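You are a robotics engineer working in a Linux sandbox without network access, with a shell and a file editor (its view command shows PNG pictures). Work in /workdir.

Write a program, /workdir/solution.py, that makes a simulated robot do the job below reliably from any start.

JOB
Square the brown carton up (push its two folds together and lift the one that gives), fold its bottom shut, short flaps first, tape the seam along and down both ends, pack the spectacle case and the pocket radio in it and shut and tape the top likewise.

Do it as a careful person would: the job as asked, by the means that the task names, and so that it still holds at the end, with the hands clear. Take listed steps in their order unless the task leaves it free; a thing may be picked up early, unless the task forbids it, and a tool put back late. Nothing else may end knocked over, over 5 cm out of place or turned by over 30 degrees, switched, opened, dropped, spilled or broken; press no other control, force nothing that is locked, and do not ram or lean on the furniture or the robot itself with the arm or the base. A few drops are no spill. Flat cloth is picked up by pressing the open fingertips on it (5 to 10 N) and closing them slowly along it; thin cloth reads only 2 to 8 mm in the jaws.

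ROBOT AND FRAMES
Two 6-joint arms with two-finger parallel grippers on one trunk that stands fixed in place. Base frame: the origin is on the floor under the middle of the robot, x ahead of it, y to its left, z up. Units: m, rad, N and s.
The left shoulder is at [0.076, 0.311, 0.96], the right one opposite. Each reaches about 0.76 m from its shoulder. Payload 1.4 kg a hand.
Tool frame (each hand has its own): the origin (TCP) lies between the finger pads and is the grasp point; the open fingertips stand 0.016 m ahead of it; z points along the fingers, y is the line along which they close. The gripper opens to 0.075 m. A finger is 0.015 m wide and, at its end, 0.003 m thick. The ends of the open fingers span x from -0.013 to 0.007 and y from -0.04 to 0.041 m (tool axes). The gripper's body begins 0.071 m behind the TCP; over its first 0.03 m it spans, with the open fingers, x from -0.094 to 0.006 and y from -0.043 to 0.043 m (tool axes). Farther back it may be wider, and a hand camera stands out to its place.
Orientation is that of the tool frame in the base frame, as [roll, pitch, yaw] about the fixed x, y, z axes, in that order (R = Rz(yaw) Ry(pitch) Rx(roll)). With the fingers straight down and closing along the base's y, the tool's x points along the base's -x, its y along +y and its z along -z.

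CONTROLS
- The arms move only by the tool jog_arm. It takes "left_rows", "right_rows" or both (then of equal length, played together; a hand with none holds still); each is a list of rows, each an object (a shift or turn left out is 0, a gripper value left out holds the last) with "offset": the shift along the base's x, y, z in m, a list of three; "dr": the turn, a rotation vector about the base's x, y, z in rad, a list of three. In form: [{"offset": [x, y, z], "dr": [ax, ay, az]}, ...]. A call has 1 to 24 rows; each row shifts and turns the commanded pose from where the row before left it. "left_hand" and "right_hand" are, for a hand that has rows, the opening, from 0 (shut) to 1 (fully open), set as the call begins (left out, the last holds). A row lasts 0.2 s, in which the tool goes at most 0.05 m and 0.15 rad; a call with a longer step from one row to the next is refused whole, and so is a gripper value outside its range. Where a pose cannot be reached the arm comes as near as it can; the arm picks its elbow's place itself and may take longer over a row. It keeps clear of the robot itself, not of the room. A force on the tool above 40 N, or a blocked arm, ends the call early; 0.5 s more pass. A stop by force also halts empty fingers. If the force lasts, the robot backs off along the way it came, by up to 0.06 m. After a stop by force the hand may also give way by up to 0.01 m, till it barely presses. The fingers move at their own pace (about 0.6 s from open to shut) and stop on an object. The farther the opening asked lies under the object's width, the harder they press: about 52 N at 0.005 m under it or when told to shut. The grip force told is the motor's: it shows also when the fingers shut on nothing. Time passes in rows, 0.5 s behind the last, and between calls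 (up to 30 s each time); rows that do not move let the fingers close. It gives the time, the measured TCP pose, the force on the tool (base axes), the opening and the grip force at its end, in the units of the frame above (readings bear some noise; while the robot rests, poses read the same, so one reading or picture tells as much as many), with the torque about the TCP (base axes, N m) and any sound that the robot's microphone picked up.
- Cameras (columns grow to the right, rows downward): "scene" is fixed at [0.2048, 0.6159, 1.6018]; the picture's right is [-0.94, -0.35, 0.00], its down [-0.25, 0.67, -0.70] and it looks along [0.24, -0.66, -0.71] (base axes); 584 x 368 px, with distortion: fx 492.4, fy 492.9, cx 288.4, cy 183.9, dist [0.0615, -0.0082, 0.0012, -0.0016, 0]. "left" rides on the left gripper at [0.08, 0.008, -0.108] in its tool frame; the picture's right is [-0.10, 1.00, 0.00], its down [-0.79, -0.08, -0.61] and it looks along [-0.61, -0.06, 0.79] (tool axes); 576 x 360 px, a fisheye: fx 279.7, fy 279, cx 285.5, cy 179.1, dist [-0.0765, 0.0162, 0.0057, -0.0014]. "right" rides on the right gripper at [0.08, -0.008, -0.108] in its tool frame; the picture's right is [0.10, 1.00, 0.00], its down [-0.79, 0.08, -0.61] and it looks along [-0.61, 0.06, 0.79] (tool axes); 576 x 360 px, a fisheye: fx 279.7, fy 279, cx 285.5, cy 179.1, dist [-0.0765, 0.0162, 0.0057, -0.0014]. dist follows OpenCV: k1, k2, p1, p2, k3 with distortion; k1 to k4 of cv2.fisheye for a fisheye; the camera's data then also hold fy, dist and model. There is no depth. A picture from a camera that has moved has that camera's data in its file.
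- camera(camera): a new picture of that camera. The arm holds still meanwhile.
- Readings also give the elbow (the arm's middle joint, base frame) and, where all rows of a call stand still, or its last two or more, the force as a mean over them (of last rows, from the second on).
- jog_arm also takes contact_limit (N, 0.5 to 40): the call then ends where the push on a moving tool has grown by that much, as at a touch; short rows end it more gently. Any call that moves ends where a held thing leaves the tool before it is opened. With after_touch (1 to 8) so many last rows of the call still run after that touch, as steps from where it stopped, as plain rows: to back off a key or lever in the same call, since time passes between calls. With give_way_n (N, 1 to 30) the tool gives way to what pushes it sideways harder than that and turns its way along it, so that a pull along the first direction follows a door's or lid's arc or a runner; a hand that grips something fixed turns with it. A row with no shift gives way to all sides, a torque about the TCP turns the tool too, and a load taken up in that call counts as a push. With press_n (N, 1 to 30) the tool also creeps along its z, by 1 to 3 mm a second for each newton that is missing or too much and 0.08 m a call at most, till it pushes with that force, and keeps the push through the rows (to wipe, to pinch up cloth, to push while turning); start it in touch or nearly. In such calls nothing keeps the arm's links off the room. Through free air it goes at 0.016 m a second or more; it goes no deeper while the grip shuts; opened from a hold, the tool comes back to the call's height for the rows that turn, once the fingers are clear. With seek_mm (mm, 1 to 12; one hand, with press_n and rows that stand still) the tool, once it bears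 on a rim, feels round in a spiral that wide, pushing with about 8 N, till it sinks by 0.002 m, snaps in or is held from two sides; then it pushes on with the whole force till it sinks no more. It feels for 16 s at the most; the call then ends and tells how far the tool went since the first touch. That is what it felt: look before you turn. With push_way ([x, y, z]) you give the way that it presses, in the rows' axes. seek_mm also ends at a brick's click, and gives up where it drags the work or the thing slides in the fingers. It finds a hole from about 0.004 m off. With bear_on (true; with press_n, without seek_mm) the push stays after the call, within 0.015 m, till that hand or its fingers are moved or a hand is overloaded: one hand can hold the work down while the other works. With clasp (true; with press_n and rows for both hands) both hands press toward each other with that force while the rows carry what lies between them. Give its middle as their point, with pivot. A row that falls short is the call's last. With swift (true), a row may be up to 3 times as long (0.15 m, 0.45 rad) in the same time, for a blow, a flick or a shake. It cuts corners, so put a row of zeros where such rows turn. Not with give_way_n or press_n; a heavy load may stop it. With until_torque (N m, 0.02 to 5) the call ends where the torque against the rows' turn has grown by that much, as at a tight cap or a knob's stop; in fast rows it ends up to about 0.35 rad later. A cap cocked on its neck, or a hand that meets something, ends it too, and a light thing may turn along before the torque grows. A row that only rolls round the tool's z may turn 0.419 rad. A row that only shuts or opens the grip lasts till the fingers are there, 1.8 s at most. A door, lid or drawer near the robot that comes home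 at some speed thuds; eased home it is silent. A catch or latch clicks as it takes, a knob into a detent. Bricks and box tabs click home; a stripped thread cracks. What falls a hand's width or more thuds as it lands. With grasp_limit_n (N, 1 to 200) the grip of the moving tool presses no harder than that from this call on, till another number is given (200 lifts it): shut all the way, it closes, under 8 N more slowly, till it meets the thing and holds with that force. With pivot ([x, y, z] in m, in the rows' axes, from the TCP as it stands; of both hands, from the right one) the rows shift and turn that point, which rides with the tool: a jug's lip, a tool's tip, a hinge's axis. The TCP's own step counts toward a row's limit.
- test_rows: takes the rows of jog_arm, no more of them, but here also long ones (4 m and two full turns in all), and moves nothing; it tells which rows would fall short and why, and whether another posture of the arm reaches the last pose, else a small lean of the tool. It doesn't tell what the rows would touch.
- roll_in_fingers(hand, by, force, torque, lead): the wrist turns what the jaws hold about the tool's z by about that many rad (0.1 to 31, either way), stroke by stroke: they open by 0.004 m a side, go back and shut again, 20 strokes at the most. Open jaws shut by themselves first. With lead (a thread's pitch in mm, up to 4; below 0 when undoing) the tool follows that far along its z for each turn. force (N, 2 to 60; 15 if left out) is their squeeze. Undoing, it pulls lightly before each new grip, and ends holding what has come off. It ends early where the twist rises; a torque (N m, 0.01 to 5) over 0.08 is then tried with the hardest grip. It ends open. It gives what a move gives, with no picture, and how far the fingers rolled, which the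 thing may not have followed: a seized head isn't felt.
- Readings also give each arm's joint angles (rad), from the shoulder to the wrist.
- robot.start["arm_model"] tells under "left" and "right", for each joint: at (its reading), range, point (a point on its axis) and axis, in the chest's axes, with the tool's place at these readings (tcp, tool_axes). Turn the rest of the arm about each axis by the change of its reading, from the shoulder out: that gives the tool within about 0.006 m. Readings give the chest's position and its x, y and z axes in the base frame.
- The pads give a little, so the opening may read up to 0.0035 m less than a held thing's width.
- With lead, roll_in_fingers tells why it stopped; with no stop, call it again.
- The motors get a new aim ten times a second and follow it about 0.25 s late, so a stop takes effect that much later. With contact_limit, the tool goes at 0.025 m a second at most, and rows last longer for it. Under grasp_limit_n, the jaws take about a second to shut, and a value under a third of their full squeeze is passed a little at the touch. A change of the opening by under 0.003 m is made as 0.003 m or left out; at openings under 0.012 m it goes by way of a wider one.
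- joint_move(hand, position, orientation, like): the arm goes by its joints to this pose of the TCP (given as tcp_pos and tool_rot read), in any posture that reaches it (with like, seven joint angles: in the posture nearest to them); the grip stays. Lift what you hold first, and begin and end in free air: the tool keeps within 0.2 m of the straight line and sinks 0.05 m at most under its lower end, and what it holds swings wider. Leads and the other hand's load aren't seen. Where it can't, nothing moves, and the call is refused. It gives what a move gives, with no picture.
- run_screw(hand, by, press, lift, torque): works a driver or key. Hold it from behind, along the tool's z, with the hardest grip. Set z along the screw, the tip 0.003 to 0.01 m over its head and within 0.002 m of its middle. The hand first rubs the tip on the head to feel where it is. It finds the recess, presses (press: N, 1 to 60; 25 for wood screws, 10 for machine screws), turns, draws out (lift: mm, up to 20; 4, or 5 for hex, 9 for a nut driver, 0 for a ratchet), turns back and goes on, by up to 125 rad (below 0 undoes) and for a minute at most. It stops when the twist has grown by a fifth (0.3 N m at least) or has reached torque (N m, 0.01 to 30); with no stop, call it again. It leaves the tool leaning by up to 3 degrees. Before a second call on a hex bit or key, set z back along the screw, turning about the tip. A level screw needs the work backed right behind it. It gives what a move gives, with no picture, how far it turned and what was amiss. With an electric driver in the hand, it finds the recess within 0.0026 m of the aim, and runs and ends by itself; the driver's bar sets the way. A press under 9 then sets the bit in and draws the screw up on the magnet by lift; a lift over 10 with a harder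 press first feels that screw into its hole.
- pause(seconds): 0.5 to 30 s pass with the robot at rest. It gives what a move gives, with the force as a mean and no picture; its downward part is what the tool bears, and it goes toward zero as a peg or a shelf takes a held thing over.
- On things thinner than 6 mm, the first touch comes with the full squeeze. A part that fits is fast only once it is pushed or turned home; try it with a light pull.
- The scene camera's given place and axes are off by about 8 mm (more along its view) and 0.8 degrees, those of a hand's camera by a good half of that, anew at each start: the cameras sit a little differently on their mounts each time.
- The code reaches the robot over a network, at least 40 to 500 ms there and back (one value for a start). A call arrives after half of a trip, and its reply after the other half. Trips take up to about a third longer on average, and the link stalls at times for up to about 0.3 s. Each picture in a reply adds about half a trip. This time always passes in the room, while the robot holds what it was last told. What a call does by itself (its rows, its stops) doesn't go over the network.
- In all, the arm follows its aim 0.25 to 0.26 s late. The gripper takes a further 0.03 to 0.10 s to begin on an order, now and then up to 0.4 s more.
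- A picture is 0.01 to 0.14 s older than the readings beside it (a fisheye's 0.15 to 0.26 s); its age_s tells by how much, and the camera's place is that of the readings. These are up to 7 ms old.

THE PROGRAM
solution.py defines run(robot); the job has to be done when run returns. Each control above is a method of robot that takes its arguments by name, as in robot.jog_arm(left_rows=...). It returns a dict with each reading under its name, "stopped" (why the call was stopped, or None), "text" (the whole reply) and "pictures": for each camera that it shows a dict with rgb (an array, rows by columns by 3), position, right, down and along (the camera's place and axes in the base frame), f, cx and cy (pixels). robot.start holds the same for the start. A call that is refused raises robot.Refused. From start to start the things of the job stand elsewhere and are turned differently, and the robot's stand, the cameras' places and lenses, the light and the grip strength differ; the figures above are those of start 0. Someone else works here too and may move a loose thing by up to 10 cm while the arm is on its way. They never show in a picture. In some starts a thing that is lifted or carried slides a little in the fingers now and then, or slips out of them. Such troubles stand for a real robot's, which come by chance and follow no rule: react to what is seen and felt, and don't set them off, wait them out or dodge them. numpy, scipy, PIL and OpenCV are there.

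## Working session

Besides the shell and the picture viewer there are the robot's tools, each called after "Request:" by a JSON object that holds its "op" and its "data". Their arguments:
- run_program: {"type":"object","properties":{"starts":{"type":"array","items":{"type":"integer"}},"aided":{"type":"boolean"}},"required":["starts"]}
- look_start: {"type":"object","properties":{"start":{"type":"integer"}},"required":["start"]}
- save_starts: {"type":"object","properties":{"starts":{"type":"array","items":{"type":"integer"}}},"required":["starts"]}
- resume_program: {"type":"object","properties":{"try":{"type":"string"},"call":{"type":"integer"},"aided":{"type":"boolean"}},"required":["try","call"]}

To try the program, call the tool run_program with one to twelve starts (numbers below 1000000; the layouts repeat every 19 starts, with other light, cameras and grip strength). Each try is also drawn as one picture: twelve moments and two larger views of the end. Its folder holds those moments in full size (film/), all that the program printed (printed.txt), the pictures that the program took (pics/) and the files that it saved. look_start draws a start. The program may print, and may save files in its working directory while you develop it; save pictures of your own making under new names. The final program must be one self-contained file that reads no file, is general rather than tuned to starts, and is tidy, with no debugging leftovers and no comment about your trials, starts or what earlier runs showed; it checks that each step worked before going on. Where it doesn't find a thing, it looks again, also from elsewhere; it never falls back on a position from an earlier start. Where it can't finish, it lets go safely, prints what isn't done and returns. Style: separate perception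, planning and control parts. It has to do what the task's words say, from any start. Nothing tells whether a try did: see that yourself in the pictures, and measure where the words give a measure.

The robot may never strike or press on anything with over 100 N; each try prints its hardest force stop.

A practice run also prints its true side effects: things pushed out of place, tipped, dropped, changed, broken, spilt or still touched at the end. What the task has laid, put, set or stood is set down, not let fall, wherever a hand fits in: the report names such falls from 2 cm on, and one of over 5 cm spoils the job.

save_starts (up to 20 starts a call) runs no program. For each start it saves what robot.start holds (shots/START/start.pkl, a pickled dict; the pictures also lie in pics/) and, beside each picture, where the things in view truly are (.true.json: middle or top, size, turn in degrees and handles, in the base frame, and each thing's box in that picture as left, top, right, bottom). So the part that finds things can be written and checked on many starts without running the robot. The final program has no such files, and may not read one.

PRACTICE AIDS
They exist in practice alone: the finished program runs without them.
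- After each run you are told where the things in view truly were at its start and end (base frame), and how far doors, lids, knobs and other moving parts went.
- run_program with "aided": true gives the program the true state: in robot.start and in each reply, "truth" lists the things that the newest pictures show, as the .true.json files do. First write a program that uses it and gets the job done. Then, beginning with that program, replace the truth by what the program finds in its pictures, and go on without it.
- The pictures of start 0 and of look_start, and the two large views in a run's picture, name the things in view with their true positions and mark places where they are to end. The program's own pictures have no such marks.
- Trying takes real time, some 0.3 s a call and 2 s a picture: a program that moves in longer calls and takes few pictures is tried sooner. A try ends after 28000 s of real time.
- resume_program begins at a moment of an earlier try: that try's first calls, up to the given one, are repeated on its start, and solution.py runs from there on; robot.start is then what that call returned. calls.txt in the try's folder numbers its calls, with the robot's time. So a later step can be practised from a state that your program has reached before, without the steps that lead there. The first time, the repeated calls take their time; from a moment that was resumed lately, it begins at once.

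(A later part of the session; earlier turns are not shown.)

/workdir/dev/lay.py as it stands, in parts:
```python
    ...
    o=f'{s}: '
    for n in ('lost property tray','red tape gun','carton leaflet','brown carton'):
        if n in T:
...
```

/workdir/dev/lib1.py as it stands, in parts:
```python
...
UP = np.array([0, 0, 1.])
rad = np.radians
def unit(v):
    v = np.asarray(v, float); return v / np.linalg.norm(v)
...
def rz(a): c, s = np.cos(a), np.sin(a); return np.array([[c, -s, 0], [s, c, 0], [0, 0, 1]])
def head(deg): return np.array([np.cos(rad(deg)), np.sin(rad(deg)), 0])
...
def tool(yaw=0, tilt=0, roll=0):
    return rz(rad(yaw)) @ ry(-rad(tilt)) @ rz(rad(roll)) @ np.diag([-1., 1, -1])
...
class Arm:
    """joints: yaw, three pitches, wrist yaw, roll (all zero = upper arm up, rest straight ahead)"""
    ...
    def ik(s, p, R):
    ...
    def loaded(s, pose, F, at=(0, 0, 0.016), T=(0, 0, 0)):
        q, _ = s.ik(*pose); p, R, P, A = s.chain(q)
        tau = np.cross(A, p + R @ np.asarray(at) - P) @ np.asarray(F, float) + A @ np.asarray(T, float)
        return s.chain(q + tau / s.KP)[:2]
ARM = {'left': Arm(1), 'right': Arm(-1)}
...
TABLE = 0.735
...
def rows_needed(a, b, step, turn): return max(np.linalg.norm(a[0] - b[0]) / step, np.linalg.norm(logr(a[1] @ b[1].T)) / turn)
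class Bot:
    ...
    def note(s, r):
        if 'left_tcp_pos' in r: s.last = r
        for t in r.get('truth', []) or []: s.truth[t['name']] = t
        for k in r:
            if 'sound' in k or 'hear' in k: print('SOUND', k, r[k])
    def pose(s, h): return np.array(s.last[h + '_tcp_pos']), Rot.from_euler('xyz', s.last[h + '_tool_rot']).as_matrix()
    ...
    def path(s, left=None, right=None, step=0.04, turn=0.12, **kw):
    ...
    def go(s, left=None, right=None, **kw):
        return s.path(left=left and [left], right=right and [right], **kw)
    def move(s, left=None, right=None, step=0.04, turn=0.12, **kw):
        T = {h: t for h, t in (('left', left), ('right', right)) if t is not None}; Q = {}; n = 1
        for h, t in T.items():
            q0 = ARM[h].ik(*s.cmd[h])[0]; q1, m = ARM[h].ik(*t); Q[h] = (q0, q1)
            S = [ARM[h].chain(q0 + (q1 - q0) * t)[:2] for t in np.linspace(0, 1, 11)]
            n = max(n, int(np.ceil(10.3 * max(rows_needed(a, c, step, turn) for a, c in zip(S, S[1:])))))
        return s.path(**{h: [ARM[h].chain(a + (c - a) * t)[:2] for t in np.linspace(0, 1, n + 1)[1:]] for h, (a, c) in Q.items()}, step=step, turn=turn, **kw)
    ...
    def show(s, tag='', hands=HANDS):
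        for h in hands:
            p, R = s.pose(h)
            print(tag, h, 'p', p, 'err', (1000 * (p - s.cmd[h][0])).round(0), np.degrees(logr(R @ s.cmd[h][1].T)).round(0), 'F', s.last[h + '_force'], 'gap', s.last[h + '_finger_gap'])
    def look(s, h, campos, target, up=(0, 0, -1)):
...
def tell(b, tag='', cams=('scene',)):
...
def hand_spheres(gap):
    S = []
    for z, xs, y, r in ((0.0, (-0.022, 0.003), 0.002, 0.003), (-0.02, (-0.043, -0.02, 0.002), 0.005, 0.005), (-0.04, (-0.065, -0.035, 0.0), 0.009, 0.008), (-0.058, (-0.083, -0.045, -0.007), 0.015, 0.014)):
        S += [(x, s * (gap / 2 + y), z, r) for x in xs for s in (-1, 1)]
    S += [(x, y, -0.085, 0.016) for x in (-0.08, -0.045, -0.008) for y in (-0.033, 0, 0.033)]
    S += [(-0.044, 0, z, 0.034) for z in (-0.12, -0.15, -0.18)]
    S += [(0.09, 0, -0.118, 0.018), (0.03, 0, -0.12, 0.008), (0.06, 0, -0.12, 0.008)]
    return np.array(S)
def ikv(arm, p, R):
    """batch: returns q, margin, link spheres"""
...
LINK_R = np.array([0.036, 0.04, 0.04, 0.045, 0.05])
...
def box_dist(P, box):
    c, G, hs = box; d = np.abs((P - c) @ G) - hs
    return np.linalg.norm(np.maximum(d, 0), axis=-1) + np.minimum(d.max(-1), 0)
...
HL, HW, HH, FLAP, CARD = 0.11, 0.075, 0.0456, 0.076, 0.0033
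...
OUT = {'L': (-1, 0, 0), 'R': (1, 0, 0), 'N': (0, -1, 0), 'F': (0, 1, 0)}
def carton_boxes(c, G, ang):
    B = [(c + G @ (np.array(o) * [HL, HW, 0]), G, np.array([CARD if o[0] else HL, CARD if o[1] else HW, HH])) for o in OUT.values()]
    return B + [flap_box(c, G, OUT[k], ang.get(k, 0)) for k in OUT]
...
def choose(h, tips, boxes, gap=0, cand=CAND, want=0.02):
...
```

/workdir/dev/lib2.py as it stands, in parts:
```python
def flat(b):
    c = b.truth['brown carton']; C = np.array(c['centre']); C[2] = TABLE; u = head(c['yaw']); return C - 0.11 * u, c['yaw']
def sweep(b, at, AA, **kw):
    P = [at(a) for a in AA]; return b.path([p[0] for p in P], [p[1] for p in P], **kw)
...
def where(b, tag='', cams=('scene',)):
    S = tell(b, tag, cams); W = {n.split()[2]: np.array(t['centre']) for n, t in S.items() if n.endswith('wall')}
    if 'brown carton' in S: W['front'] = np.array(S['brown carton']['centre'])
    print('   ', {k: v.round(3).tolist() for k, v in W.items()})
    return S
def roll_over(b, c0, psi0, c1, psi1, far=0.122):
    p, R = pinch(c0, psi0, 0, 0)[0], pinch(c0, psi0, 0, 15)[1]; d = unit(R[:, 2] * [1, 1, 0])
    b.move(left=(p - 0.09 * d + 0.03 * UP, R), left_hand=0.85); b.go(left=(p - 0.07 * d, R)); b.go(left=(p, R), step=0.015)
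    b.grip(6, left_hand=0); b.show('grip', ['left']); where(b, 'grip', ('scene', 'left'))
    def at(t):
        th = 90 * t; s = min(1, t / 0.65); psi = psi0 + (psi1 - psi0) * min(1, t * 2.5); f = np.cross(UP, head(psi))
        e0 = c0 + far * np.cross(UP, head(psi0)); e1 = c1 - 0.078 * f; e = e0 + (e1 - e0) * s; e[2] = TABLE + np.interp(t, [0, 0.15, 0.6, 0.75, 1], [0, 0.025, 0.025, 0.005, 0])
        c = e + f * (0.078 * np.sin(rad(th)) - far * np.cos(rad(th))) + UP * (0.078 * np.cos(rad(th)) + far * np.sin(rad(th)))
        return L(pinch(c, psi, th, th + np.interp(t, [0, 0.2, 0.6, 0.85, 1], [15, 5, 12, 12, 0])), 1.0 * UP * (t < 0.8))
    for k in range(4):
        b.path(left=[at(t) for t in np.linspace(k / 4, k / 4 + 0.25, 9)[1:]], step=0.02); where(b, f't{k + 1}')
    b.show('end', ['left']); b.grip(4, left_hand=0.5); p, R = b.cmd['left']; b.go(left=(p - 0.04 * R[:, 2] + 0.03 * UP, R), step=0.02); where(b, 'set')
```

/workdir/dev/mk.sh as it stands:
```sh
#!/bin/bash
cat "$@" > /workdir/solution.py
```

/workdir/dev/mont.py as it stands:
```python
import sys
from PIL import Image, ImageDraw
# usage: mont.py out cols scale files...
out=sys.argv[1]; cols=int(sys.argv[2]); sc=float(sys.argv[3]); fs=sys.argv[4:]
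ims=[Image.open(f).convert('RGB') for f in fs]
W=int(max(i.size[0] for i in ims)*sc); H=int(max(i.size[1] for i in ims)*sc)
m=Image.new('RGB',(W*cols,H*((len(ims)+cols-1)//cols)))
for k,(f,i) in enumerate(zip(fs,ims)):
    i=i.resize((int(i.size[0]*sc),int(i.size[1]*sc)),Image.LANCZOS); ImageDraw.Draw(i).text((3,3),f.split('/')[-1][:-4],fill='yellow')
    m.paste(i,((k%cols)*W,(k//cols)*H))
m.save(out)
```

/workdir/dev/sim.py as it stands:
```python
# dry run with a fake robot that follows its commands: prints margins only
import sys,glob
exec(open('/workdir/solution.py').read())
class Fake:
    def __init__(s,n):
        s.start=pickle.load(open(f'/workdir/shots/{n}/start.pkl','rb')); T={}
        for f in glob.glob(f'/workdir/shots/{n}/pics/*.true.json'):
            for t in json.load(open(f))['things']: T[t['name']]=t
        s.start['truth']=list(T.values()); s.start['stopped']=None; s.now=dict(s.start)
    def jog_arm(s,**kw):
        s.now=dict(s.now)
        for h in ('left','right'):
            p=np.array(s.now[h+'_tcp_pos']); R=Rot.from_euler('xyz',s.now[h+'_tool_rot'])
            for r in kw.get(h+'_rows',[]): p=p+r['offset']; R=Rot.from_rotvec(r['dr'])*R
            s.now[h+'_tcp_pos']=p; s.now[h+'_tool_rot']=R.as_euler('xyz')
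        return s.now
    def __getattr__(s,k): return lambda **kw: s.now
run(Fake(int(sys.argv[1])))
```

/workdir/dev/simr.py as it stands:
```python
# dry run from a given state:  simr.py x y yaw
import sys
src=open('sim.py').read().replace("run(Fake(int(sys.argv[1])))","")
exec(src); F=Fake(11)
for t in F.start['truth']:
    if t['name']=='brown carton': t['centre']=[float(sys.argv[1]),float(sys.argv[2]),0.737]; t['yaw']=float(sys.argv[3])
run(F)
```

```bash
cd /workdir/dev
cat > plan.py <<'E'
def fkv(arm, Q):
    def rot(a, i, j):
        M = np.zeros(a.shape + (3, 3)); M[..., 3 - i - j, 3 - i - j] = 1
        M[..., i, i] = M[..., j, j] = np.cos(a); M[..., j, i] = np.sin(a); M[..., i, j] = -M[..., j, i]; return M
    Z = rot(Q[..., 0], 0, 1); R2, R3, R4 = (Z @ rot(Q[..., 1:k].sum(-1), 2, 0) for k in (2, 3, 4))
    el = arm.base + Z[..., 0] * 0.02 + R2[..., 2] * arm.L1; wr = el + R3 @ arm.FORE; w = wr + R4[..., 0] * arm.L3
    R = R4 @ rot(Q[..., 4], 0, 1) @ rot(Q[..., 5], 1, 2) @ arm.R0
    return w + R @ arm.TCP, R, np.stack([w + 0.055 * R4[..., 2], wr, wr * 0.67 + el * 0.33, wr * 0.33 + el * 0.67, el], -2)
def spheres(h, Q, S):
    p, R, links = fkv(ARM[h], Q)
    return np.concatenate([p[..., None, :] + S[:, :3] @ np.swapaxes(R, -1, -2), links], -2), np.r_[S[:, 3], LINK_R]
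def box(lo, hi): return (np.add(lo, hi) / 2, np.eye(3), np.subtract(hi, lo) / 2)
TRUNK = [box((-0.3, -0.42, 0), (0.15, 0.42, 0.89))]
def room(h, Q, S, boxes, other=None):
    X, r = spheres(h, Q, S); d = X[..., 2] - TABLE
    for bx in boxes: d = np.minimum(d, box_dist(X, bx))
    d[..., :-2] = np.minimum(d[..., :-2], box_dist(X[..., :-2, :], TRUNK[0]))
    if other is not None:
        Y, ro = other; D = np.sqrt(np.maximum((X * X).sum(-1)[..., None] - 2 * X @ Y.T + (Y * Y).sum(-1), 0)) - ro
        d = np.minimum(d, D.min(-1) - 0.01)
    return (d - r).min(-1)
def route(h, q0, q1, S, boxes, other, want=0.03):
    rng = np.random.default_rng(0); T = np.linspace(0, 1, 17)[:, None]; W = np.array([0.45, 0.45, 0.35, 0.2, 0.2, 0.08])
    c0, c1 = room(h, np.array([q0, q1]), S, boxes, other)
    def ok(Q):
        need = np.minimum(want, np.minimum(c0 - 0.002 + 0.15 * np.linalg.norm((Q - q0) * W, axis=-1), c1 - 0.002 + 0.15 * np.linalg.norm((Q - q1) * W, axis=-1)))
        return room(h, Q, S, boxes, other) >= need
    def leg(a, V): return ok(a[..., None, :] + (V - a)[..., None, :] * T).all(-1)
    if leg(q0, q1): return [q1]
    A, B = [], []
    for spread in (0.25, 0.4, 0.6, 0.6, 0.8, 0.8):
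        V = np.clip(q0 + (q1 - q0) * rng.random((250, 1)) + spread * rng.normal(size=(250, 6)) * [0.6, 0.8, 0.8, 1, 1, 1], Arm.LO + 0.1, Arm.HI - 0.1)
        V = V[ok(V) & (V[:, 2] > -1.0) & (ikv(ARM[h], *fkv(ARM[h], V)[:2])[1] > 0.05)]; a, b = leg(q0, V), leg(q1, V)
        def far(a, b): return np.linalg.norm((a - b) * W, axis=-1)
        if (a & b).any(): U = V[a & b]; return [U[np.argmin(far(U, q0) + far(U, q1))], q1]
        A += list(V[a]); B += list(V[b])
        if A and B:
            a, b = np.array(A), np.array(B); cost = far(a, q0)[:, None] + far(a[:, None], b) + far(b, q1)
            i, j = np.unravel_index(np.argsort(cost, axis=None)[:150], cost.shape); good = leg(a[i], b[j])
            if good.any(): k = np.argmax(good); return [a[i[k]], b[j[k]], q1]
    return None
def travel(b, h, pose, boxes, gap=None, held=None, **kw):
    o = 'left' if h == 'right' else 'right'; g = max(b.last[h + '_finger_gap'], gap or 0); S = hand_spheres(g)
    if held is not None: S = np.vstack([S, held])
    q0 = ARM[h].ik(*b.cmd[h])[0]; q1, m = ARM[h].ik(*pose)
    way = route(h, q0, q1, S, boxes, spheres(o, ARM[o].ik(*b.pose(o))[0], hand_spheres(b.last[o + '_finger_gap'])))
    if way is None: print('NO ROUTE', h); way = [q1]
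    P = []
    for q in way:
        p, R, _ = fkv(ARM[h], q0 + (q - q0) * np.linspace(0, 1, 11)[:, None])
        n = max(1, int(np.ceil(10.3 * max(rows_needed((p[i], R[i]), (p[i + 1], R[i + 1]), 0.04, 0.13) for i in range(10)))))
        P += list(zip(*fkv(ARM[h], q0 + (q - q0) * np.linspace(0, 1, n + 1)[1:, None])[:2])); q0 = q
    if gap is not None: kw[h + '_hand'] = gap / 0.075
    return b.path(**{h: P}, step=0.048, turn=0.148, **kw)
def things(b):
    B = []
    for n in ('spectacle case', 'pocket radio', 'red tape gun', 'lost property tray', 'carton leaflet'):
        t = b.truth.get(n)
        if t and 'centre' in t: B.append((np.array(t['centre']), rz(rad(t['yaw'])), np.array(t['size']) / 2))
    return B
def upright(b):
    T = b.truth; l, r = (np.array(T[f'brown carton {k} wall']['centre']) for k in ('left', 'right')); u = unit((r - l) * [1, 1, 0])
    return (l + r) / 2, np.column_stack([u, np.cross(UP, u), UP])
def flap_point(c, G, k, ang, r=0.056, side=0, lift=0):
    out = np.array(OUT[k], float); short = out[0] != 0; a = rad(ang); d = UP * np.cos(a) - out * np.sin(a); n = out * np.cos(a) + UP * np.sin(a)
    return c + G @ (out * (HL if short else HW) + UP * (HH - 0.004 * short) + d * r + n * (CARD + lift) + side * np.array([not short, short, 0])), G @ n
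E
python - <<'E'
import json
for t in json.load(open('/workdir/shots/11/pics/000_scene.true.json'))['things']:
    if 'flap' not in t['name'] and 'wall' not in t['name']: print({k:v for k,v in t.items() if k!='box'})
E
```

```text
{'name': 'brown carton', 'centre': [0.494, -0.051, 0.737], 'size': [0.22, 0.091, 0.004], 'yaw': -87.0, 'tilt': 0, 'foot_top_z': [0.735, 0.738]}
{'name': 'spectacle case', 'centre': [0.577, 0.24, 0.757], 'size': [0.052, 0.15, 0.036], 'yaw': 114.0, 'tilt': 0, 'foot_top_z': [0.739, 0.775]}
{'name': 'brown carton inside', 'top': [0.455, -0.053, 0.813], 'size': [0.208, 0.138], 'yaw': -87.0}
{'name': 'pocket radio', 'centre': [0.546, 0.316, 0.77], 'size': [0.1, 0.03, 0.062], 'yaw': -160.0, 'tilt': 0, 'foot_top_z': [0.739, 0.801]}
{'name': 'red tape gun', 'centre': [0.56, -0.484, 0.764], 'size': [0.307, 0.125, 0.058], 'yaw': 4.0, 'tilt': 0, 'foot_top_z': [0.735, 0.793], 'handles': [[0.468, -0.508, 0.764]]}
```

```bash
cd /workdir/dev; cat > e14.py <<'E'
def tipat(P, R): return P - R @ np.array([-0.003, 0, 0.016]), R
def fold_pair(b, c, G, kl, kr, top, ang0):
    AA = [0, 30, 60, 90, top]; R = {}
    for h, k in (('left', kl), ('right', kr)):
        R[h] = choose(h, [flap_point(c, G, k, a, lift=0.004)[0] for a in AA], [carton_boxes(c, G, {**ang0, kl: a, kr: a}) + things(b) for a in AA])
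    for h, k in (('left', kl), ('right', kr)):
        travel(b, h, tipat(flap_point(c, G, k, 0, lift=0.03)[0], R[h]), carton_boxes(c, G, ang0) + things(b), gap=0)
    def at(a, F=2, lift=0.002):
        return [ARM[h].loaded(tipat(P, R[h]), -F * n) for h, (P, n) in (('left', flap_point(c, G, kl, a, lift=lift)), ('right', flap_point(c, G, kr, a, lift=lift)))]
    for a0, a1 in ((0, 45), (50, 85), (90, top)):
        sweep(b, at, np.linspace(a0, a1, 9), step=0.015); tell(b, str(a1))
    b.go(*at(top, 5)); b.note(b.r.pause(seconds=4)); tell(b, 'held'); b.show()
    sweep(b, lambda a: at(a, 0, 0.01), np.linspace(top, 20, 12)); tell(b, 'released')
    b.go(*[(p + 0.05 * UP - 0.03 * R[:, 2], R) for p, R in at(20, 0, 0.01)])
def run(robot):
    b = Bot(robot); tell(b, '', ('scene', 'left'))
    if 'brown carton right wall' not in b.truth or 'FAKE' in globals(): c, G = np.array([0.4325, -0.1365, 0.856]), rz(rad(-61))
    else: c, G = upright(b)
    print(c, G[:, 0])
    fold_pair(b, c, G, 'L', 'R', 135, {})
    fold_pair(b, c, G, 'F', 'N', 95, {'L': 90, 'R': 90})
    b.note(b.r.pause(seconds=10)); tell(b, 'end')
E
./mk.sh lib1.py lib2.py plan.py e14.py; time python sim.py 11 | grep -a -i -E "margin|error|route"
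```

```text
choose left margin 0.60 clear 0.62 z [ 0.25 -0.43 -0.87] x [-0.43  0.75 -0.5 ]
choose right margin 0.29 clear 0.62 z [ 0.12  0.12 -0.98] x [ 0.26 -0.96 -0.09]
LOW MARGIN {'left': 0.42, 'right': -0.07}
choose left margin 0.34 clear 0.85 z [ 0.   -0.87 -0.5 ] x [-0.    0.5  -0.87]
choose right margin 0.73 clear 1.75 z [ 0.38  0.66 -0.64] x [ 0.15 -0.73 -0.66]
real	0m1.645s
user	0m1.596s
sys	0m0.174s
```

Request:
{"op": "resume_program", "data": {"try": "027_start11", "call": 47, "aided": true}}

```text
start 11: the program ran to its end; ended at 158 s after 32 calls; force stops 0; side effects: carton left bottom is still touched; picture: runs/028_start11/film.png
truly, at the start (base frame, m): brown carton middle [0.494, -0.051, 0.737], turned -87.0 degrees; spectacle case middle [0.577, 0.24, 0.757], turned 114.0 degrees; brown carton inside top [0.455, -0.053, 0.813], turned -87.0 degrees; pocket radio middle [0.546, 0.316, 0.77], turned -160.0 degrees; brown carton back bottom flap middle [0.418, -0.205, 0.746], turned to 0.0 degrees (shut 90.0, open 0.0); red tape gun middle [0.56, -0.484, 0.764], turned 4.0 degrees; brown carton back wall middle [0.502, -0.201, 0.746], turned to 178.0 degrees (shut 90.0, open 0.0); brown carton back top flap middle [0.586, -0.197, 0.746], turned to 0.0 degrees (shut 90.0, open 0.0)
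truly, at the end (base frame, m): brown carton middle [0.282, -0.156, 0.841], turned 0.0 degrees; spectacle case middle [0.577, 0.24, 0.757], turned 114.0 degrees; brown carton inside top [0.271, -0.079, 0.879], turned 0.0 degrees; pocket radio middle [0.546, 0.316, 0.77], turned -160.0 degrees; brown carton right bottom flap middle [0.367, -0.079, 0.949], turned to 20.0 degrees (shut 90.0, open 0.0); brown carton front bottom flap middle [0.257, -0.155, 0.921], turned to 0.9 degrees (shut 90.0, open 0.0); brown carton right wall middle [0.403, -0.081, 0.879], turned to 79.4 degrees (shut 90.0, open 0.0); brown carton right top flap middle [0.427, -0.081, 0.803], turned to -0.1 degrees (shut 90.0, open 0.0); brown carton back bottom flap middle [0.285, 0.005, 0.928], turned to -14.7 degrees (shut 90.0, open 0.0); brown carton back wall middle [0.309, -0.005, 0.85], turned to 100.6 degrees (shut 90.0, open 0.0); brown carton left bottom flap middle [0.168, -0.08, 0.888], turned to 4.6 degrees (shut 90.0, open 0.0); brown carton front top flap middle [0.308, -0.156, 0.761], turned to -0.5 degrees (shut 90.0, open 0.0); brown carton back top flap middle [0.335, -0.005, 0.77], turned to -0.2 degrees (shut 90.0, open 0.0); brown carton left wall middle [0.189, -0.079, 0.811], turned to 79.4 degrees (shut 90.0, open 0.0); brown carton left top flap middle [0.214, -0.079, 0.736], turned to 1.1 degrees (shut 90.0, open 0.0); carton leaflet middle [0.883, -0.101, 0.868], turned -109.0 degrees
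truly, parts that move: brown carton back bottom flap turns from 90 (shut) to 0 (open) degrees: 0 at the start, -30.8 to 0 on the way, -14.7 at the end; brown carton back wall turns from 90 (shut) to 0 (open) degrees: 178 at the start, 89.1 to 178 on the way, 100.6 at the end; brown carton back top flap turns from 90 (shut) to 0 (open) degrees: 0 at the start, -0.6 to 0.3 on the way, -0.2 at the end; brown carton right wall turns from 90 (shut) to 0 (open) degrees: 90.9 at the start, 51.7 to 90.9 on the way, 79.4 at the end; brown carton left wall turns from 90 (shut) to 0 (open) degrees: 90.9 at the start, 51.7 to 90.9 on the way, 79.4 at the end; brown carton right top flap turns from 90 (shut) to 0 (open) degrees: -0.1 at the start, -0.1 to -0.1 on the way, -0.1 at the end; brown carton left bottom flap turns from 90 (shut) to 0 (open) degrees: -0 at the start, -1.6 to 16.3 on the way, 4.6 at the end; brown carton right bottom flap turns from 90 (shut) to 0 (open) degrees: -0.1 at the start, -0.1 to 44 on the way, 20 at the end
[] t=91 c=[0.36, -0.16, 0.856] yaw=-61.0 tilt=90 lw=79 F [-0.3, -1.1, -0.2] [0.2, -0.4, 0.4]
[ 0.4325 -0.1365  0.856 ] [ 0.4773 -0.8787  0.    ]
choose left margin 0.59 clear 0.62 z [ 0.25 -0.43 -0.87] x [-0.43  0.75 -0.5 ]
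choose right margin 0.29 clear 0.62 z [ 0.12  0.12 -0.98] x [ 0.26 -0.96 -0.09]
[45] t=102 c=[0.32, -0.154, 0.856] yaw=-44.0 tilt=90 rbf=13 lbf=15 kbf=-5 lw=56 fbf=-7 F [-7.5, 9.3, 2.3] [3.3, -4.4, 4.4]
[85] t=105 c=[0.317, -0.152, 0.856] yaw=-41.0 tilt=90 rbf=31 kbf=-19 lbf=10 fbf=-4 lw=53 F [-2.0, 3.1, 6.0] [-0.3, -1.9, 12.2]
[135] t=108 c=[0.317, -0.153, 0.856] yaw=-40.0 tilt=90 rbf=43 kbf=-30 lbf=16 lw=52 fbf=-8 F [1.5, 3.0, 11.9] [-1.6, -2.0, 14.2]
[held] t=114 c=[0.318, -0.153, 0.856] yaw=-40.0 tilt=90 rbf=44 kbf=-31 lbf=16 lw=52 fbf=-9 F [2.4, 0.8, 13.2] [-1.3, -2.1, 14.9]
 left p [ 0.4121 -0.0762  0.9225] err [ 39. -39.  76.] [-14. -11.  -0.] F [2.4, 0.8, 13.2] gap 0.0
 right p [ 0.4857 -0.2097  0.918 ] err [22.  7. 48.] [ 3. -9. -0.] F [-1.3, -2.1, 14.9] gap 0.0
[released] t=118 c=[0.327, -0.168, 0.855] yaw=0.0 tilt=90 kbf=-15 rbf=23 lbf=5 lw=74 F [1.0, -2.2, 0.4] [-3.1, -0.6, -2.6]
LOW MARGIN {'left': 0.42, 'right': -0.07}
STOP None as far as the arm can: row 2 (row 2: joint 4 at its end (1 is at the shoulder); short by 0.01 m and 0.0 rad)']
choose left margin 0.33 clear 0.84 z [ 0.   -0.87 -0.5 ] x [-0.    0.5  -0.87]
choose right margin 0.73 clear 1.76 z [ 0.38  0.66 -0.64] x [ 0.15 -0.73 -0.66]
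[45] t=129 c=[0.281, -0.158, 0.84] yaw=-7.0 tilt=88 rbf=20 kbf=-15 lbf=5 lw=76 F [4.5, -0.4, 0.7] [-1.1, 0.4, -0.9]
[85] t=132 c=[0.282, -0.156, 0.841] yaw=-4.0 tilt=89 rbf=20 kbf=-15 lbf=5 lw=78 F [-2.9, 1.5, 0.8] [0.5, -0.8, 2.6]
[95] t=135 c=[0.283, -0.156, 0.841] yaw=-1.0 tilt=90 rbf=20 kbf=-15 lw=76 lbf=5 F [1.3, -0.7, 1.4] [-0.7, -0.5, 3.3]
[held] t=141 c=[0.282, -0.156, 0.841] yaw=0.0 tilt=90 rbf=20 kbf=-15 lw=79 lbf=5 F [1.1, 0.6, 0.9] [0.7, -0.8, 7.9]
 left p [ 0.4411 -0.0971  0.8756] err [ 1. -1.  5.] [-1. -1. -0.] F [1.1, 0.6, 0.9] gap 0.0
 right p [ 0.4051 -0.158   0.9061] err [18. 10. 23.] [ 4. -5.  1.] F [0.7, -0.8, 7.9] gap 0.0
[released] t=145 c=[0.282, -0.156, 0.841] yaw=0.0 tilt=90 rbf=20 kbf=-15 lbf=5 lw=79 F [-5.5, 3.0, -1.2] [0.5, 1.2, 0.1]
[end] t=157 c=[0.282, -0.156, 0.841] yaw=0.0 tilt=90 rbf=20 kbf=-15 lbf=5 lw=79 F [0.8, 0.2, 0.2] [-0.1, 0.9, -0.2]
```

```bash
cd /workdir/dev
python - <<'E'
s=open('lib2.py').read()
s=s.replace("b.move(left=(p - 0.09 * d + 0.03 * UP, R), left_hand=0.85); b.go(left=(p - 0.07 * d, R)); b.go(left=(p, R), step=0.015)",
"u = head(psi0); G = np.column_stack([u, UP, np.cross(u, UP)])\n    travel(b, 'left', (p - 0.06 * np.cross(UP, u), R), [(c0, G, np.array([0.115, 0.08, 0.122]))] + things(b), gap=0.064); where(b, 'before'); b.go(left=(p, R), step=0.015); where(b, 'in', ('scene', 'left'))")
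s=s.replace("where(b, f't{k + 1}')","")
open('lib2.py','w').write(s)
s=open('e14.py').read()
i=s.index('def run(')
s=s[:i]+'''def run(robot):
    b = Bot(robot); tell(b)
    A, y = flat(b); c = A + 0.11 * head(y) + 0.078 * UP
    b.move(right=(np.array([0.30, -0.42, 1.0]), tool(0, 20)))
    roll_over(b, c, y, np.array([0.43, -0.10, TABLE + 0.122]), -62)
    tell(b, '', ('scene', 'left'))
    if 'brown carton right wall' not in b.truth: c, G = np.array([0.4325, -0.1365, 0.856]), rz(rad(-61))
    else: c, G = upright(b)
    print(c, G[:, 0])
    fold_pair(b, c, G, 'L', 'R', 135, {})
'''
s=s.replace("b.go(*at(top, 5))","b.go(*at(top, 3.5))").replace("for a0, a1 in ((0, 45), (50, 85), (90, top))","for a0, a1 in ((0, 25), (28, 50), (54, 85), (90, top))")
s=s.replace("    b.go(*[(p + 0.05 * UP - 0.03 * R[:, 2], R) for p, R in at(20, 0, 0.01)])\n","")
s=s.replace("np.linspace(top, 20, 12)","np.linspace(top, 50, 12)")
open('e14.py','w').write(s)
E
./mk.sh lib1.py lib2.py plan.py e14.py; python simr.py .466 -.166 -89 | grep -a -i -E "margin|error|route"
```

```text
choose left margin 0.60 clear 0.62 z [ 0.25 -0.43 -0.87] x [-0.43  0.75 -0.5 ]
choose right margin 0.29 clear 0.62 z [ 0.12  0.12 -0.98] x [ 0.26 -0.96 -0.09]
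```

Request:
{"op": "resume_program", "data": {"try": "023_start11", "call": 27, "aided": true}}

```text
start 11: the program ran to its end; ended at 115 s after 35 calls; force stops 0; side effects: carton left is still touched; carton left bottom is still touched; carton right bottom is still touched; picture: runs/029_start11/film.png
truly, at the start (base frame, m): brown carton middle [0.494, -0.051, 0.737], turned -87.0 degrees; spectacle case middle [0.577, 0.24, 0.757], turned 114.0 degrees; brown carton inside top [0.455, -0.053, 0.813], turned -87.0 degrees; pocket radio middle [0.546, 0.316, 0.77], turned -160.0 degrees; brown carton back bottom flap middle [0.418, -0.205, 0.746], turned to 0.0 degrees (shut 90.0, open 0.0); red tape gun middle [0.56, -0.484, 0.764], turned 4.0 degrees; brown carton back wall middle [0.502, -0.201, 0.746], turned to 178.0 degrees (shut 90.0, open 0.0); brown carton back top flap middle [0.586, -0.197, 0.746], turned to 0.0 degrees (shut 90.0, open 0.0)
truly, at the end (base frame, m): brown carton middle [0.355, -0.137, 0.856], turned -61.0 degrees; spectacle case middle [0.577, 0.24, 0.757], turned 114.0 degrees; pocket radio middle [0.546, 0.316, 0.77], turned -160.0 degrees; brown carton right bottom flap middle [0.465, -0.172, 0.917], turned to 60.0 degrees (shut 90.0, open 0.0); brown carton left bottom flap middle [0.379, -0.026, 0.929], turned to 35.1 degrees (shut 90.0, open 0.0); brown carton left wall middle [0.369, -0.006, 0.856], turned to 86.4 degrees (shut 90.0, open 0.0); brown carton right wall middle [0.479, -0.201, 0.856], turned to 86.4 degrees (shut 90.0, open 0.0); brown carton back bottom flap middle [0.494, -0.07, 0.94], turned to -1.4 degrees (shut 90.0, open 0.0); brown carton front bottom flap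 middle [0.355, -0.138, 0.94], turned to -0.7 degrees (shut 90.0, open 0.0); brown carton left top flap middle [0.37, -0.007, 0.777], turned to 1.1 degrees (shut 90.0, open 0.0); brown carton back wall middle [0.493, -0.07, 0.856], turned to 93.6 degrees (shut 90.0, open 0.0); brown carton right top flap middle [0.479, -0.201, 0.777], turned to -0.1 degrees (shut 90.0, open 0.0); brown carton back top flap middle [0.493, -0.07, 0.773], turned to 0.3 degrees (shut 90.0, open 0.0); brown carton front top flap middle [0.355, -0.137, 0.773], turned to 0.3 degrees (shut 90.0, open 0.0); red tape gun middle [0.56, -0.484, 0.764], turned 4.0 degrees; lost property tray middle [0.562, 0.277, 0.742], turned 112.0 degrees
truly, parts that move: brown carton back bottom flap turns from 90 (shut) to 0 (open) degrees: 0 at the start, -11.3 to 0 on the way, -1.4 at the end; brown carton back wall turns from 90 (shut) to 0 (open) degrees: 178 at the start, 89.1 to 178 on the way, 93.6 at the end; brown carton back top flap turns from 90 (shut) to 0 (open) degrees: 0 at the start, 0 to 0.5 on the way, 0.3 at the end; brown carton right wall turns from 90 (shut) to 0 (open) degrees: 90.9 at the start, 84.4 to 90.9 on the way, 86.4 at the end; brown carton left wall turns from 90 (shut) to 0 (open) degrees: 90.9 at the start, 84.4 to 90.9 on the way, 86.4 at the end; brown carton right top flap turns from 90 (shut) to 0 (open) degrees: -0.1 at the start, -0.1 to -0.1 on the way, -0.1 at the end; brown carton left bottom flap turns from 90 (shut) to 0 (open) degrees: -0 at the start, -0 to 35.1 on the way, 35.1 at the end; brown carton right bottom flap turns from 90 (shut) to 0 (open) degrees: -0.1 at the start, -0.1 to 60 on the way, 60 at the end
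66, 0.737] yaw=-89.0 tilt=0 lw=91 F [-0.7, 1.5, 0.9] [-0.8, -0.4, -0.1]
    {'back': [0.466, -0.163, 0.89], 'left': [0.465, -0.053, 0.814], 'right': [0.468, -0.276, 0.814], 'front': [0.466, -0.166, 0.737]}
grip left p [ 0.3693 -0.1492  0.9135] err [-1. -2. 24.] [-2. -3. -0.] F [-0.2, 0.6, 1.9] gap 0.0026
[grip] t=76 c=[0.465, -0.167, 0.741] yaw=-89.0 tilt=2 kbf=-11 lw=89 F [-0.2, 0.6, 1.9] [1.4, 0.1, -0.1]
    {'back': [0.468, -0.166, 0.895], 'left': [0.464, -0.055, 0.815], 'right': [0.469, -0.278, 0.821], 'front': [0.465, -0.167, 0.741]}
end left p [ 0.483  -0.0474  0.9609] err [-5. -1.  8.] [-1. -0. -1.] F [-1.1, -0.1, -0.5] gap 0.0026
[set] t=90 c=[0.353, -0.136, 0.856] yaw=-61.0 tilt=90 lw=88 F [0.7, 0.0, -1.0] [1.0, -0.7, 1.0]
    {'back': [0.49, -0.067, 0.856], 'left': [0.367, -0.003, 0.856], 'right': [0.476, -0.199, 0.856], 'front': [0.353, -0.136, 0.856]}
[] t=90 c=[0.353, -0.136, 0.856] yaw=-61.0 tilt=90 lw=88 F [0.7, 0.0, -1.0] [1.0, -0.7, 1.0]
[ 0.4215 -0.101   0.856 ] [ 0.486  -0.8739  0.    ]
choose left margin 0.46 clear 1.28 z [ 0.17 -0.3  -0.94] x [-0.47  0.81 -0.34]
choose right margin 0.30 clear 0.62 z [ 0.12  0.12 -0.98] x [ 0.26 -0.96 -0.09]
[25] t=101 c=[0.35, -0.128, 0.856] yaw=-62.0 tilt=90 rbf=20 lbf=19 lw=87 F [-1.7, 3.4, 0.8] [5.2, -1.5, 1.6]
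[50] t=104 c=[0.349, -0.129, 0.856] yaw=-62.0 tilt=90 lbf=26 rbf=37 lw=85 F [-3.9, 6.4, 0.5] [2.2, -4.3, 2.3]
STOP stopped in row 2 (left hand): the arm was blocked (hand on something outside); the command []
[85] t=105 c=[0.35, -0.129, 0.856] yaw=-62.0 tilt=90 lbf=20 rbf=33 lw=84 F [-0.6, 1.3, 2.5] [-0.8, -1.0, 1.2]
STOP None roached as far as the arm can: row 2 (row 2: the arm would meet the other arm; short by 0.006 m and 0.0 rad)']
[135] t=107 c=[0.35, -0.129, 0.856] yaw=-62.0 tilt=90 lbf=27 rbf=42 lw=84 kbf=-2 F [-3.0, 4.8, 1.5] [5.1, -1.6, 4.0]
STOP None ached as far as the arm can: row 1 (row 1: the arm would meet the other arm; short by 0.018 m and 0.017 rad)']
[held] t=113 c=[0.351, -0.13, 0.856] yaw=-62.0 tilt=90 rbf=43 lbf=33 lw=84 kbf=-2 F [-3.8, 4.8, 5.4] [3.1, -2.9, 3.4]
 left p [ 0.3644 -0.0006  0.9215] err [0. 0. 0.] [ 0.  0. -0.] F [-3.8, 4.8, 5.4] gap 0.0
 right p [ 0.4633 -0.179   0.9431] err [0. 0. 0.] [0. 0. 0.] F [3.1, -2.9, 3.4] gap 0.0
STOP None ached as far as the arm can: row 1 (row 1: the arm would meet the other arm; short by 0.012 m and 0.017 rad)']
[released] t=114 c=[0.355, -0.137, 0.856] yaw=-61.0 tilt=90 rbf=60 lbf=35 lw=86 F [-4.5, 8.3, 7.1] [2.7, -2.1, 4.4]
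```

```bash
cd /workdir; python dev/mont.py pics/m.png 2 1.3 $(ls runs/029_start11/pics/*_scene.png | tail -6 | head -4)
```

```text
(no output)
```

View /workdir/pics/m.png

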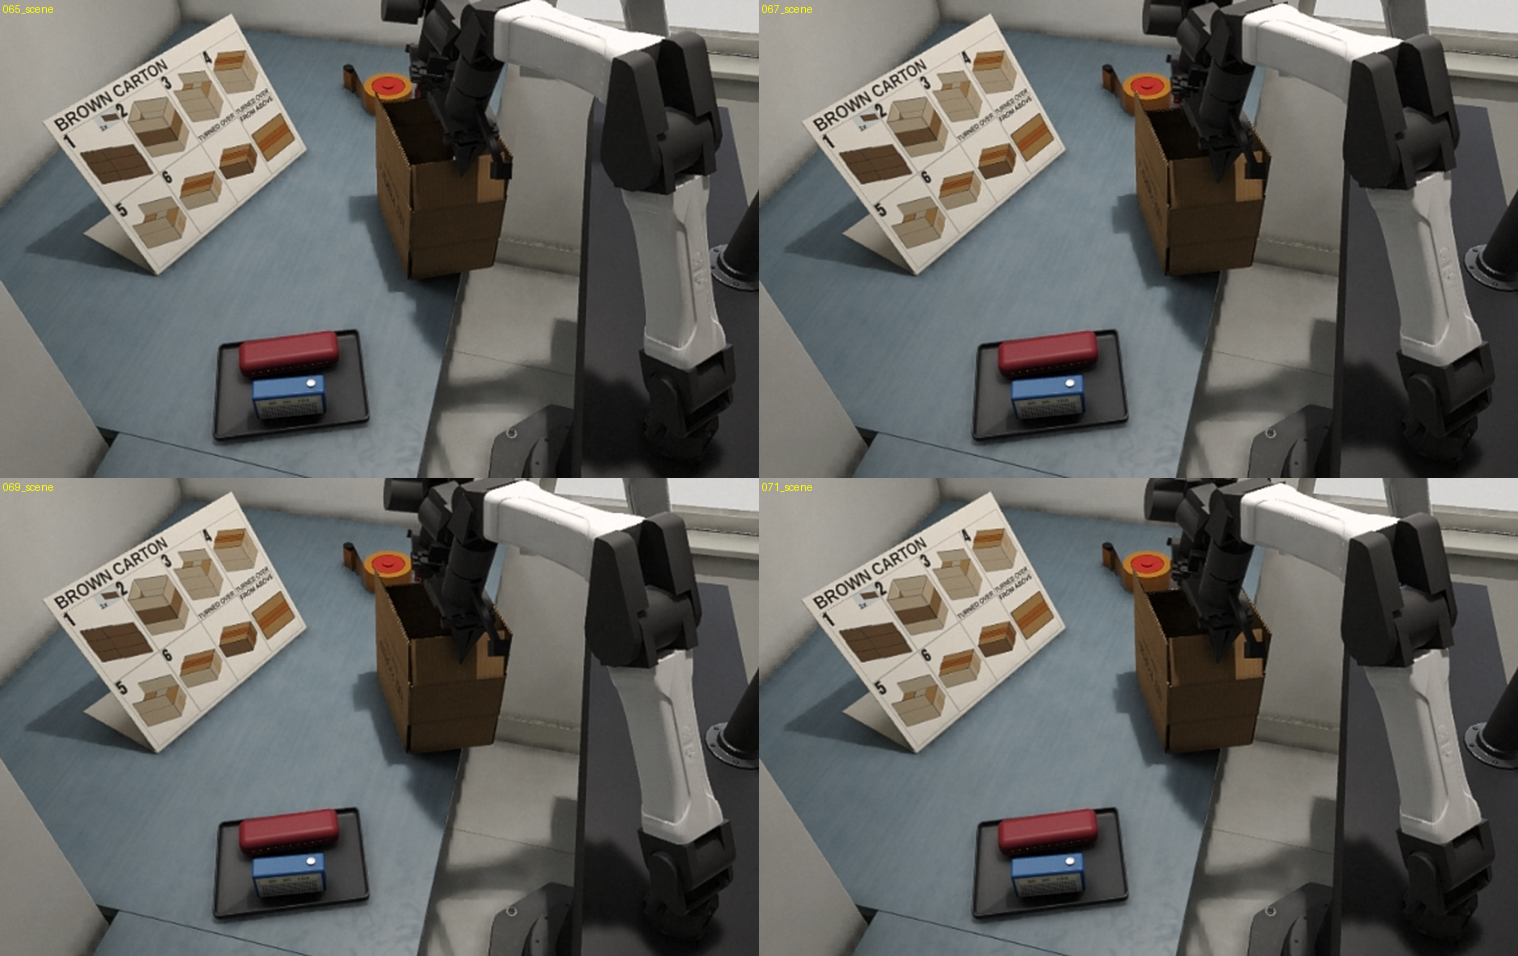

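```bash
cd /workdir/dev
grep -n "" ../runs/029_start11/calls.txt | sed -n 28,52p | tr '\n' ';'; echo; python - <<'E'
import json,glob,numpy as np
for n in range(19):
    T={}
    for f in glob.glob(f'/workdir/shots/{n}/pics/*.true.json'):
        for t in json.load(open(f))['things']: T[t['name']]=t
    def ext(k):
        t=T.get(k)
        if not t: return None
        a=np.radians(t['yaw']); R=np.array([[np.cos(a),-np.sin(a)],[np.sin(a),np.cos(a)]]); C=np.array([[i,j] for i in(-.5,.5) for j in(-.5,.5)])*t['size'][:2]@R.T+t['centre'][:2]; return C
    o=f'{n:2d}'
    c=T['brown carton']; o+=f" carton {c['centre'][0]:.2f},{c['centre'][1]:.2f},{c['yaw']:.0f}"
    for k,s in (('lost property tray','tray'),('spectacle case','case'),('pocket radio','radio')):
        C=ext(k)
        if C is not None: i=C[:,1].argmin(); o+=f" {s} ({C[i,0]:.2f},{C[i,1]:.2f}) x[{C[:,0].min():.2f},{C[:,0].max():.2f}]"
    g=T.get('red tape gun')
    if g: o+=f" gun {g['centre'][0]:.2f},{g['centre'][1]:.2f},{g['yaw']:.0f} ymax {ext('red tape gun')[:,1].max():.2f}"
    l=T.get('carton leaflet')
    if l: o+=f" leaf {l['centre'][0]:.2f},{l['centre'][1]:.2f},{l['yaw']:.0f} xmin {ext('carton leaflet')[:,0].min():.2f}"
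    print(o)
E
```

```text
28:28 59.8 s camera;29:29 63.5 s jog_arm;30:30 69.4 s jog_arm;31:31 70.8 s jog_arm;32:32 71.0 s camera;33:33 72.7 s jog_arm;34:34 73.0 s camera;35:35 73.4 s camera;36:36 75.9 s jog_arm;37:37 76.2 s camera;38:38 76.6 s camera;39:39 79.3 s jog_arm;40:40 81.7 s jog_arm;41:41 84.0 s jog_arm;42:42 86.4 s jog_arm;43:43 88.2 s jog_arm;44:44 89.7 s jog_arm;45:45 90.1 s camera;46:46 90.5 s camera;47:47 90.9 s camera;48:48 94.0 s jog_arm;49:49 97.8 s jog_arm;50:50 100.8 s jog_arm;51:51 101.0 s camera;52:52 103.7 s jog_arm;
 0 carton 0.52,-0.09,-121 tray (0.57,0.11) x[0.41,0.58] case (0.43,0.15) x[0.43,0.48] radio (0.55,0.17) x[0.52,0.56] gun 0.50,-0.59,-3 ymax -0.52
 1 carton 0.51,-0.19,-93 case (0.51,0.05) x[0.49,0.65] radio (0.55,-0.00) x[0.54,0.65]
 2 carton 0.56,-0.17,-109 case (0.53,0.01) x[0.48,0.57] radio (0.60,0.06) x[0.58,0.63]
 3 carton 0.48,-0.27,-79 tray (0.31,-0.10) x[0.29,0.47] case (0.40,-0.06) x[0.39,0.46] radio (0.33,-0.04) x[0.32,0.36] leaf 0.71,-0.23,-84 xmin 0.60
 4 carton 0.55,-0.17,-100 case (0.51,0.04) x[0.51,0.66] radio (0.53,0.14) x[0.53,0.63]
 5 carton 0.50,0.02,-77 case (0.62,0.19) x[0.48,0.63] radio (0.62,0.28) x[0.52,0.62] gun 0.55,-0.50,0 ymax -0.44
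 6 carton 0.47,-0.20,-82 tray (0.39,0.06) x[0.37,0.60] case (0.42,0.07) x[0.41,0.57] radio (0.43,0.17) x[0.43,0.53]
 7 carton 0.47,-0.18,-89 case (0.61,0.06) x[0.52,0.65] radio (0.53,0.04) x[0.48,0.56]
 8 carton 0.48,0.01,-93 case (0.65,0.25) x[0.50,0.66] radio (0.60,0.19) x[0.50,0.61] gun 0.52,-0.49,-15 ymax -0.39
 9 carton 0.42,-0.10,-86 tray (0.44,0.12) x[0.34,0.61] case (0.46,0.15) x[0.43,0.58] radio (0.42,0.24) x[0.40,0.50]Traceback (most recent call last):
  File "<stdin>", line 11, in <module>
KeyError: 'brown carton'
```

```bash
cd /workdir/dev; cat lay.py | head -30 | cut -c1-200; ls ../pics
```

```text
exec(open('lib0.py').read())
import glob
ims=[]
for s in range(19):
    T={}
    for f in glob.glob(f'/workdir/shots/{s}/pics/*.true.json'):
        for t in json.load(open(f))['things']: T[t['name']]=t
    d=pickle.load(open(f'/workdir/shots/{s}/start.pkl','rb'))
    im=topview(d['pictures']['scene'],0.735,0.1,1.0,-0.85,0.5,res=0.0036).copy()
    def px(p): return (int((0.5-p[1])/0.0036),int((1.0-p[0])/0.0036))
    def rect(c,yaw,a,b,col):
        R=rz(np.radians(yaw))[:2,:2]; cv2.polylines(im,[np.array([px(np.array(c[:2])+R@[i*a/2,j*b/2]) for i,j in((1,1),(1,-1),(-1,-1),(-1,1))])],True,col,1)
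    o=f'{s}: '
    for n in ('lost property tray','red tape gun','carton leaflet','brown carton'):
        if n in T:
            t=T[n]; rect(t['centre'],t['yaw'],*t['size'][:2],(255,255,0)); o+=f"{n.split()[-1]} {t['centre'][:2]} {t['yaw']} | "
    print(o)
    for y in(.3,-.3): cv2.circle(im,px((0.12,y)),4,(255,0,0),-1)
    cv2.putText(im,str(s),(3,15),0,0.5,(255,255,0)); ims.append(im)
ims.append(ims[0]*0)
cv2.imwrite('/workdir/pics/a.png',np.vstack([np.hstack(ims[i:i+4]) for i in range(0,20,4)])[...,::-1])
a.png
b.png
m.png
m0.png
m1.png
s0.png
tops.png
```

```bash
cd /workdir/dev; python lay.py >/dev/null
```

```text
(no output)
```

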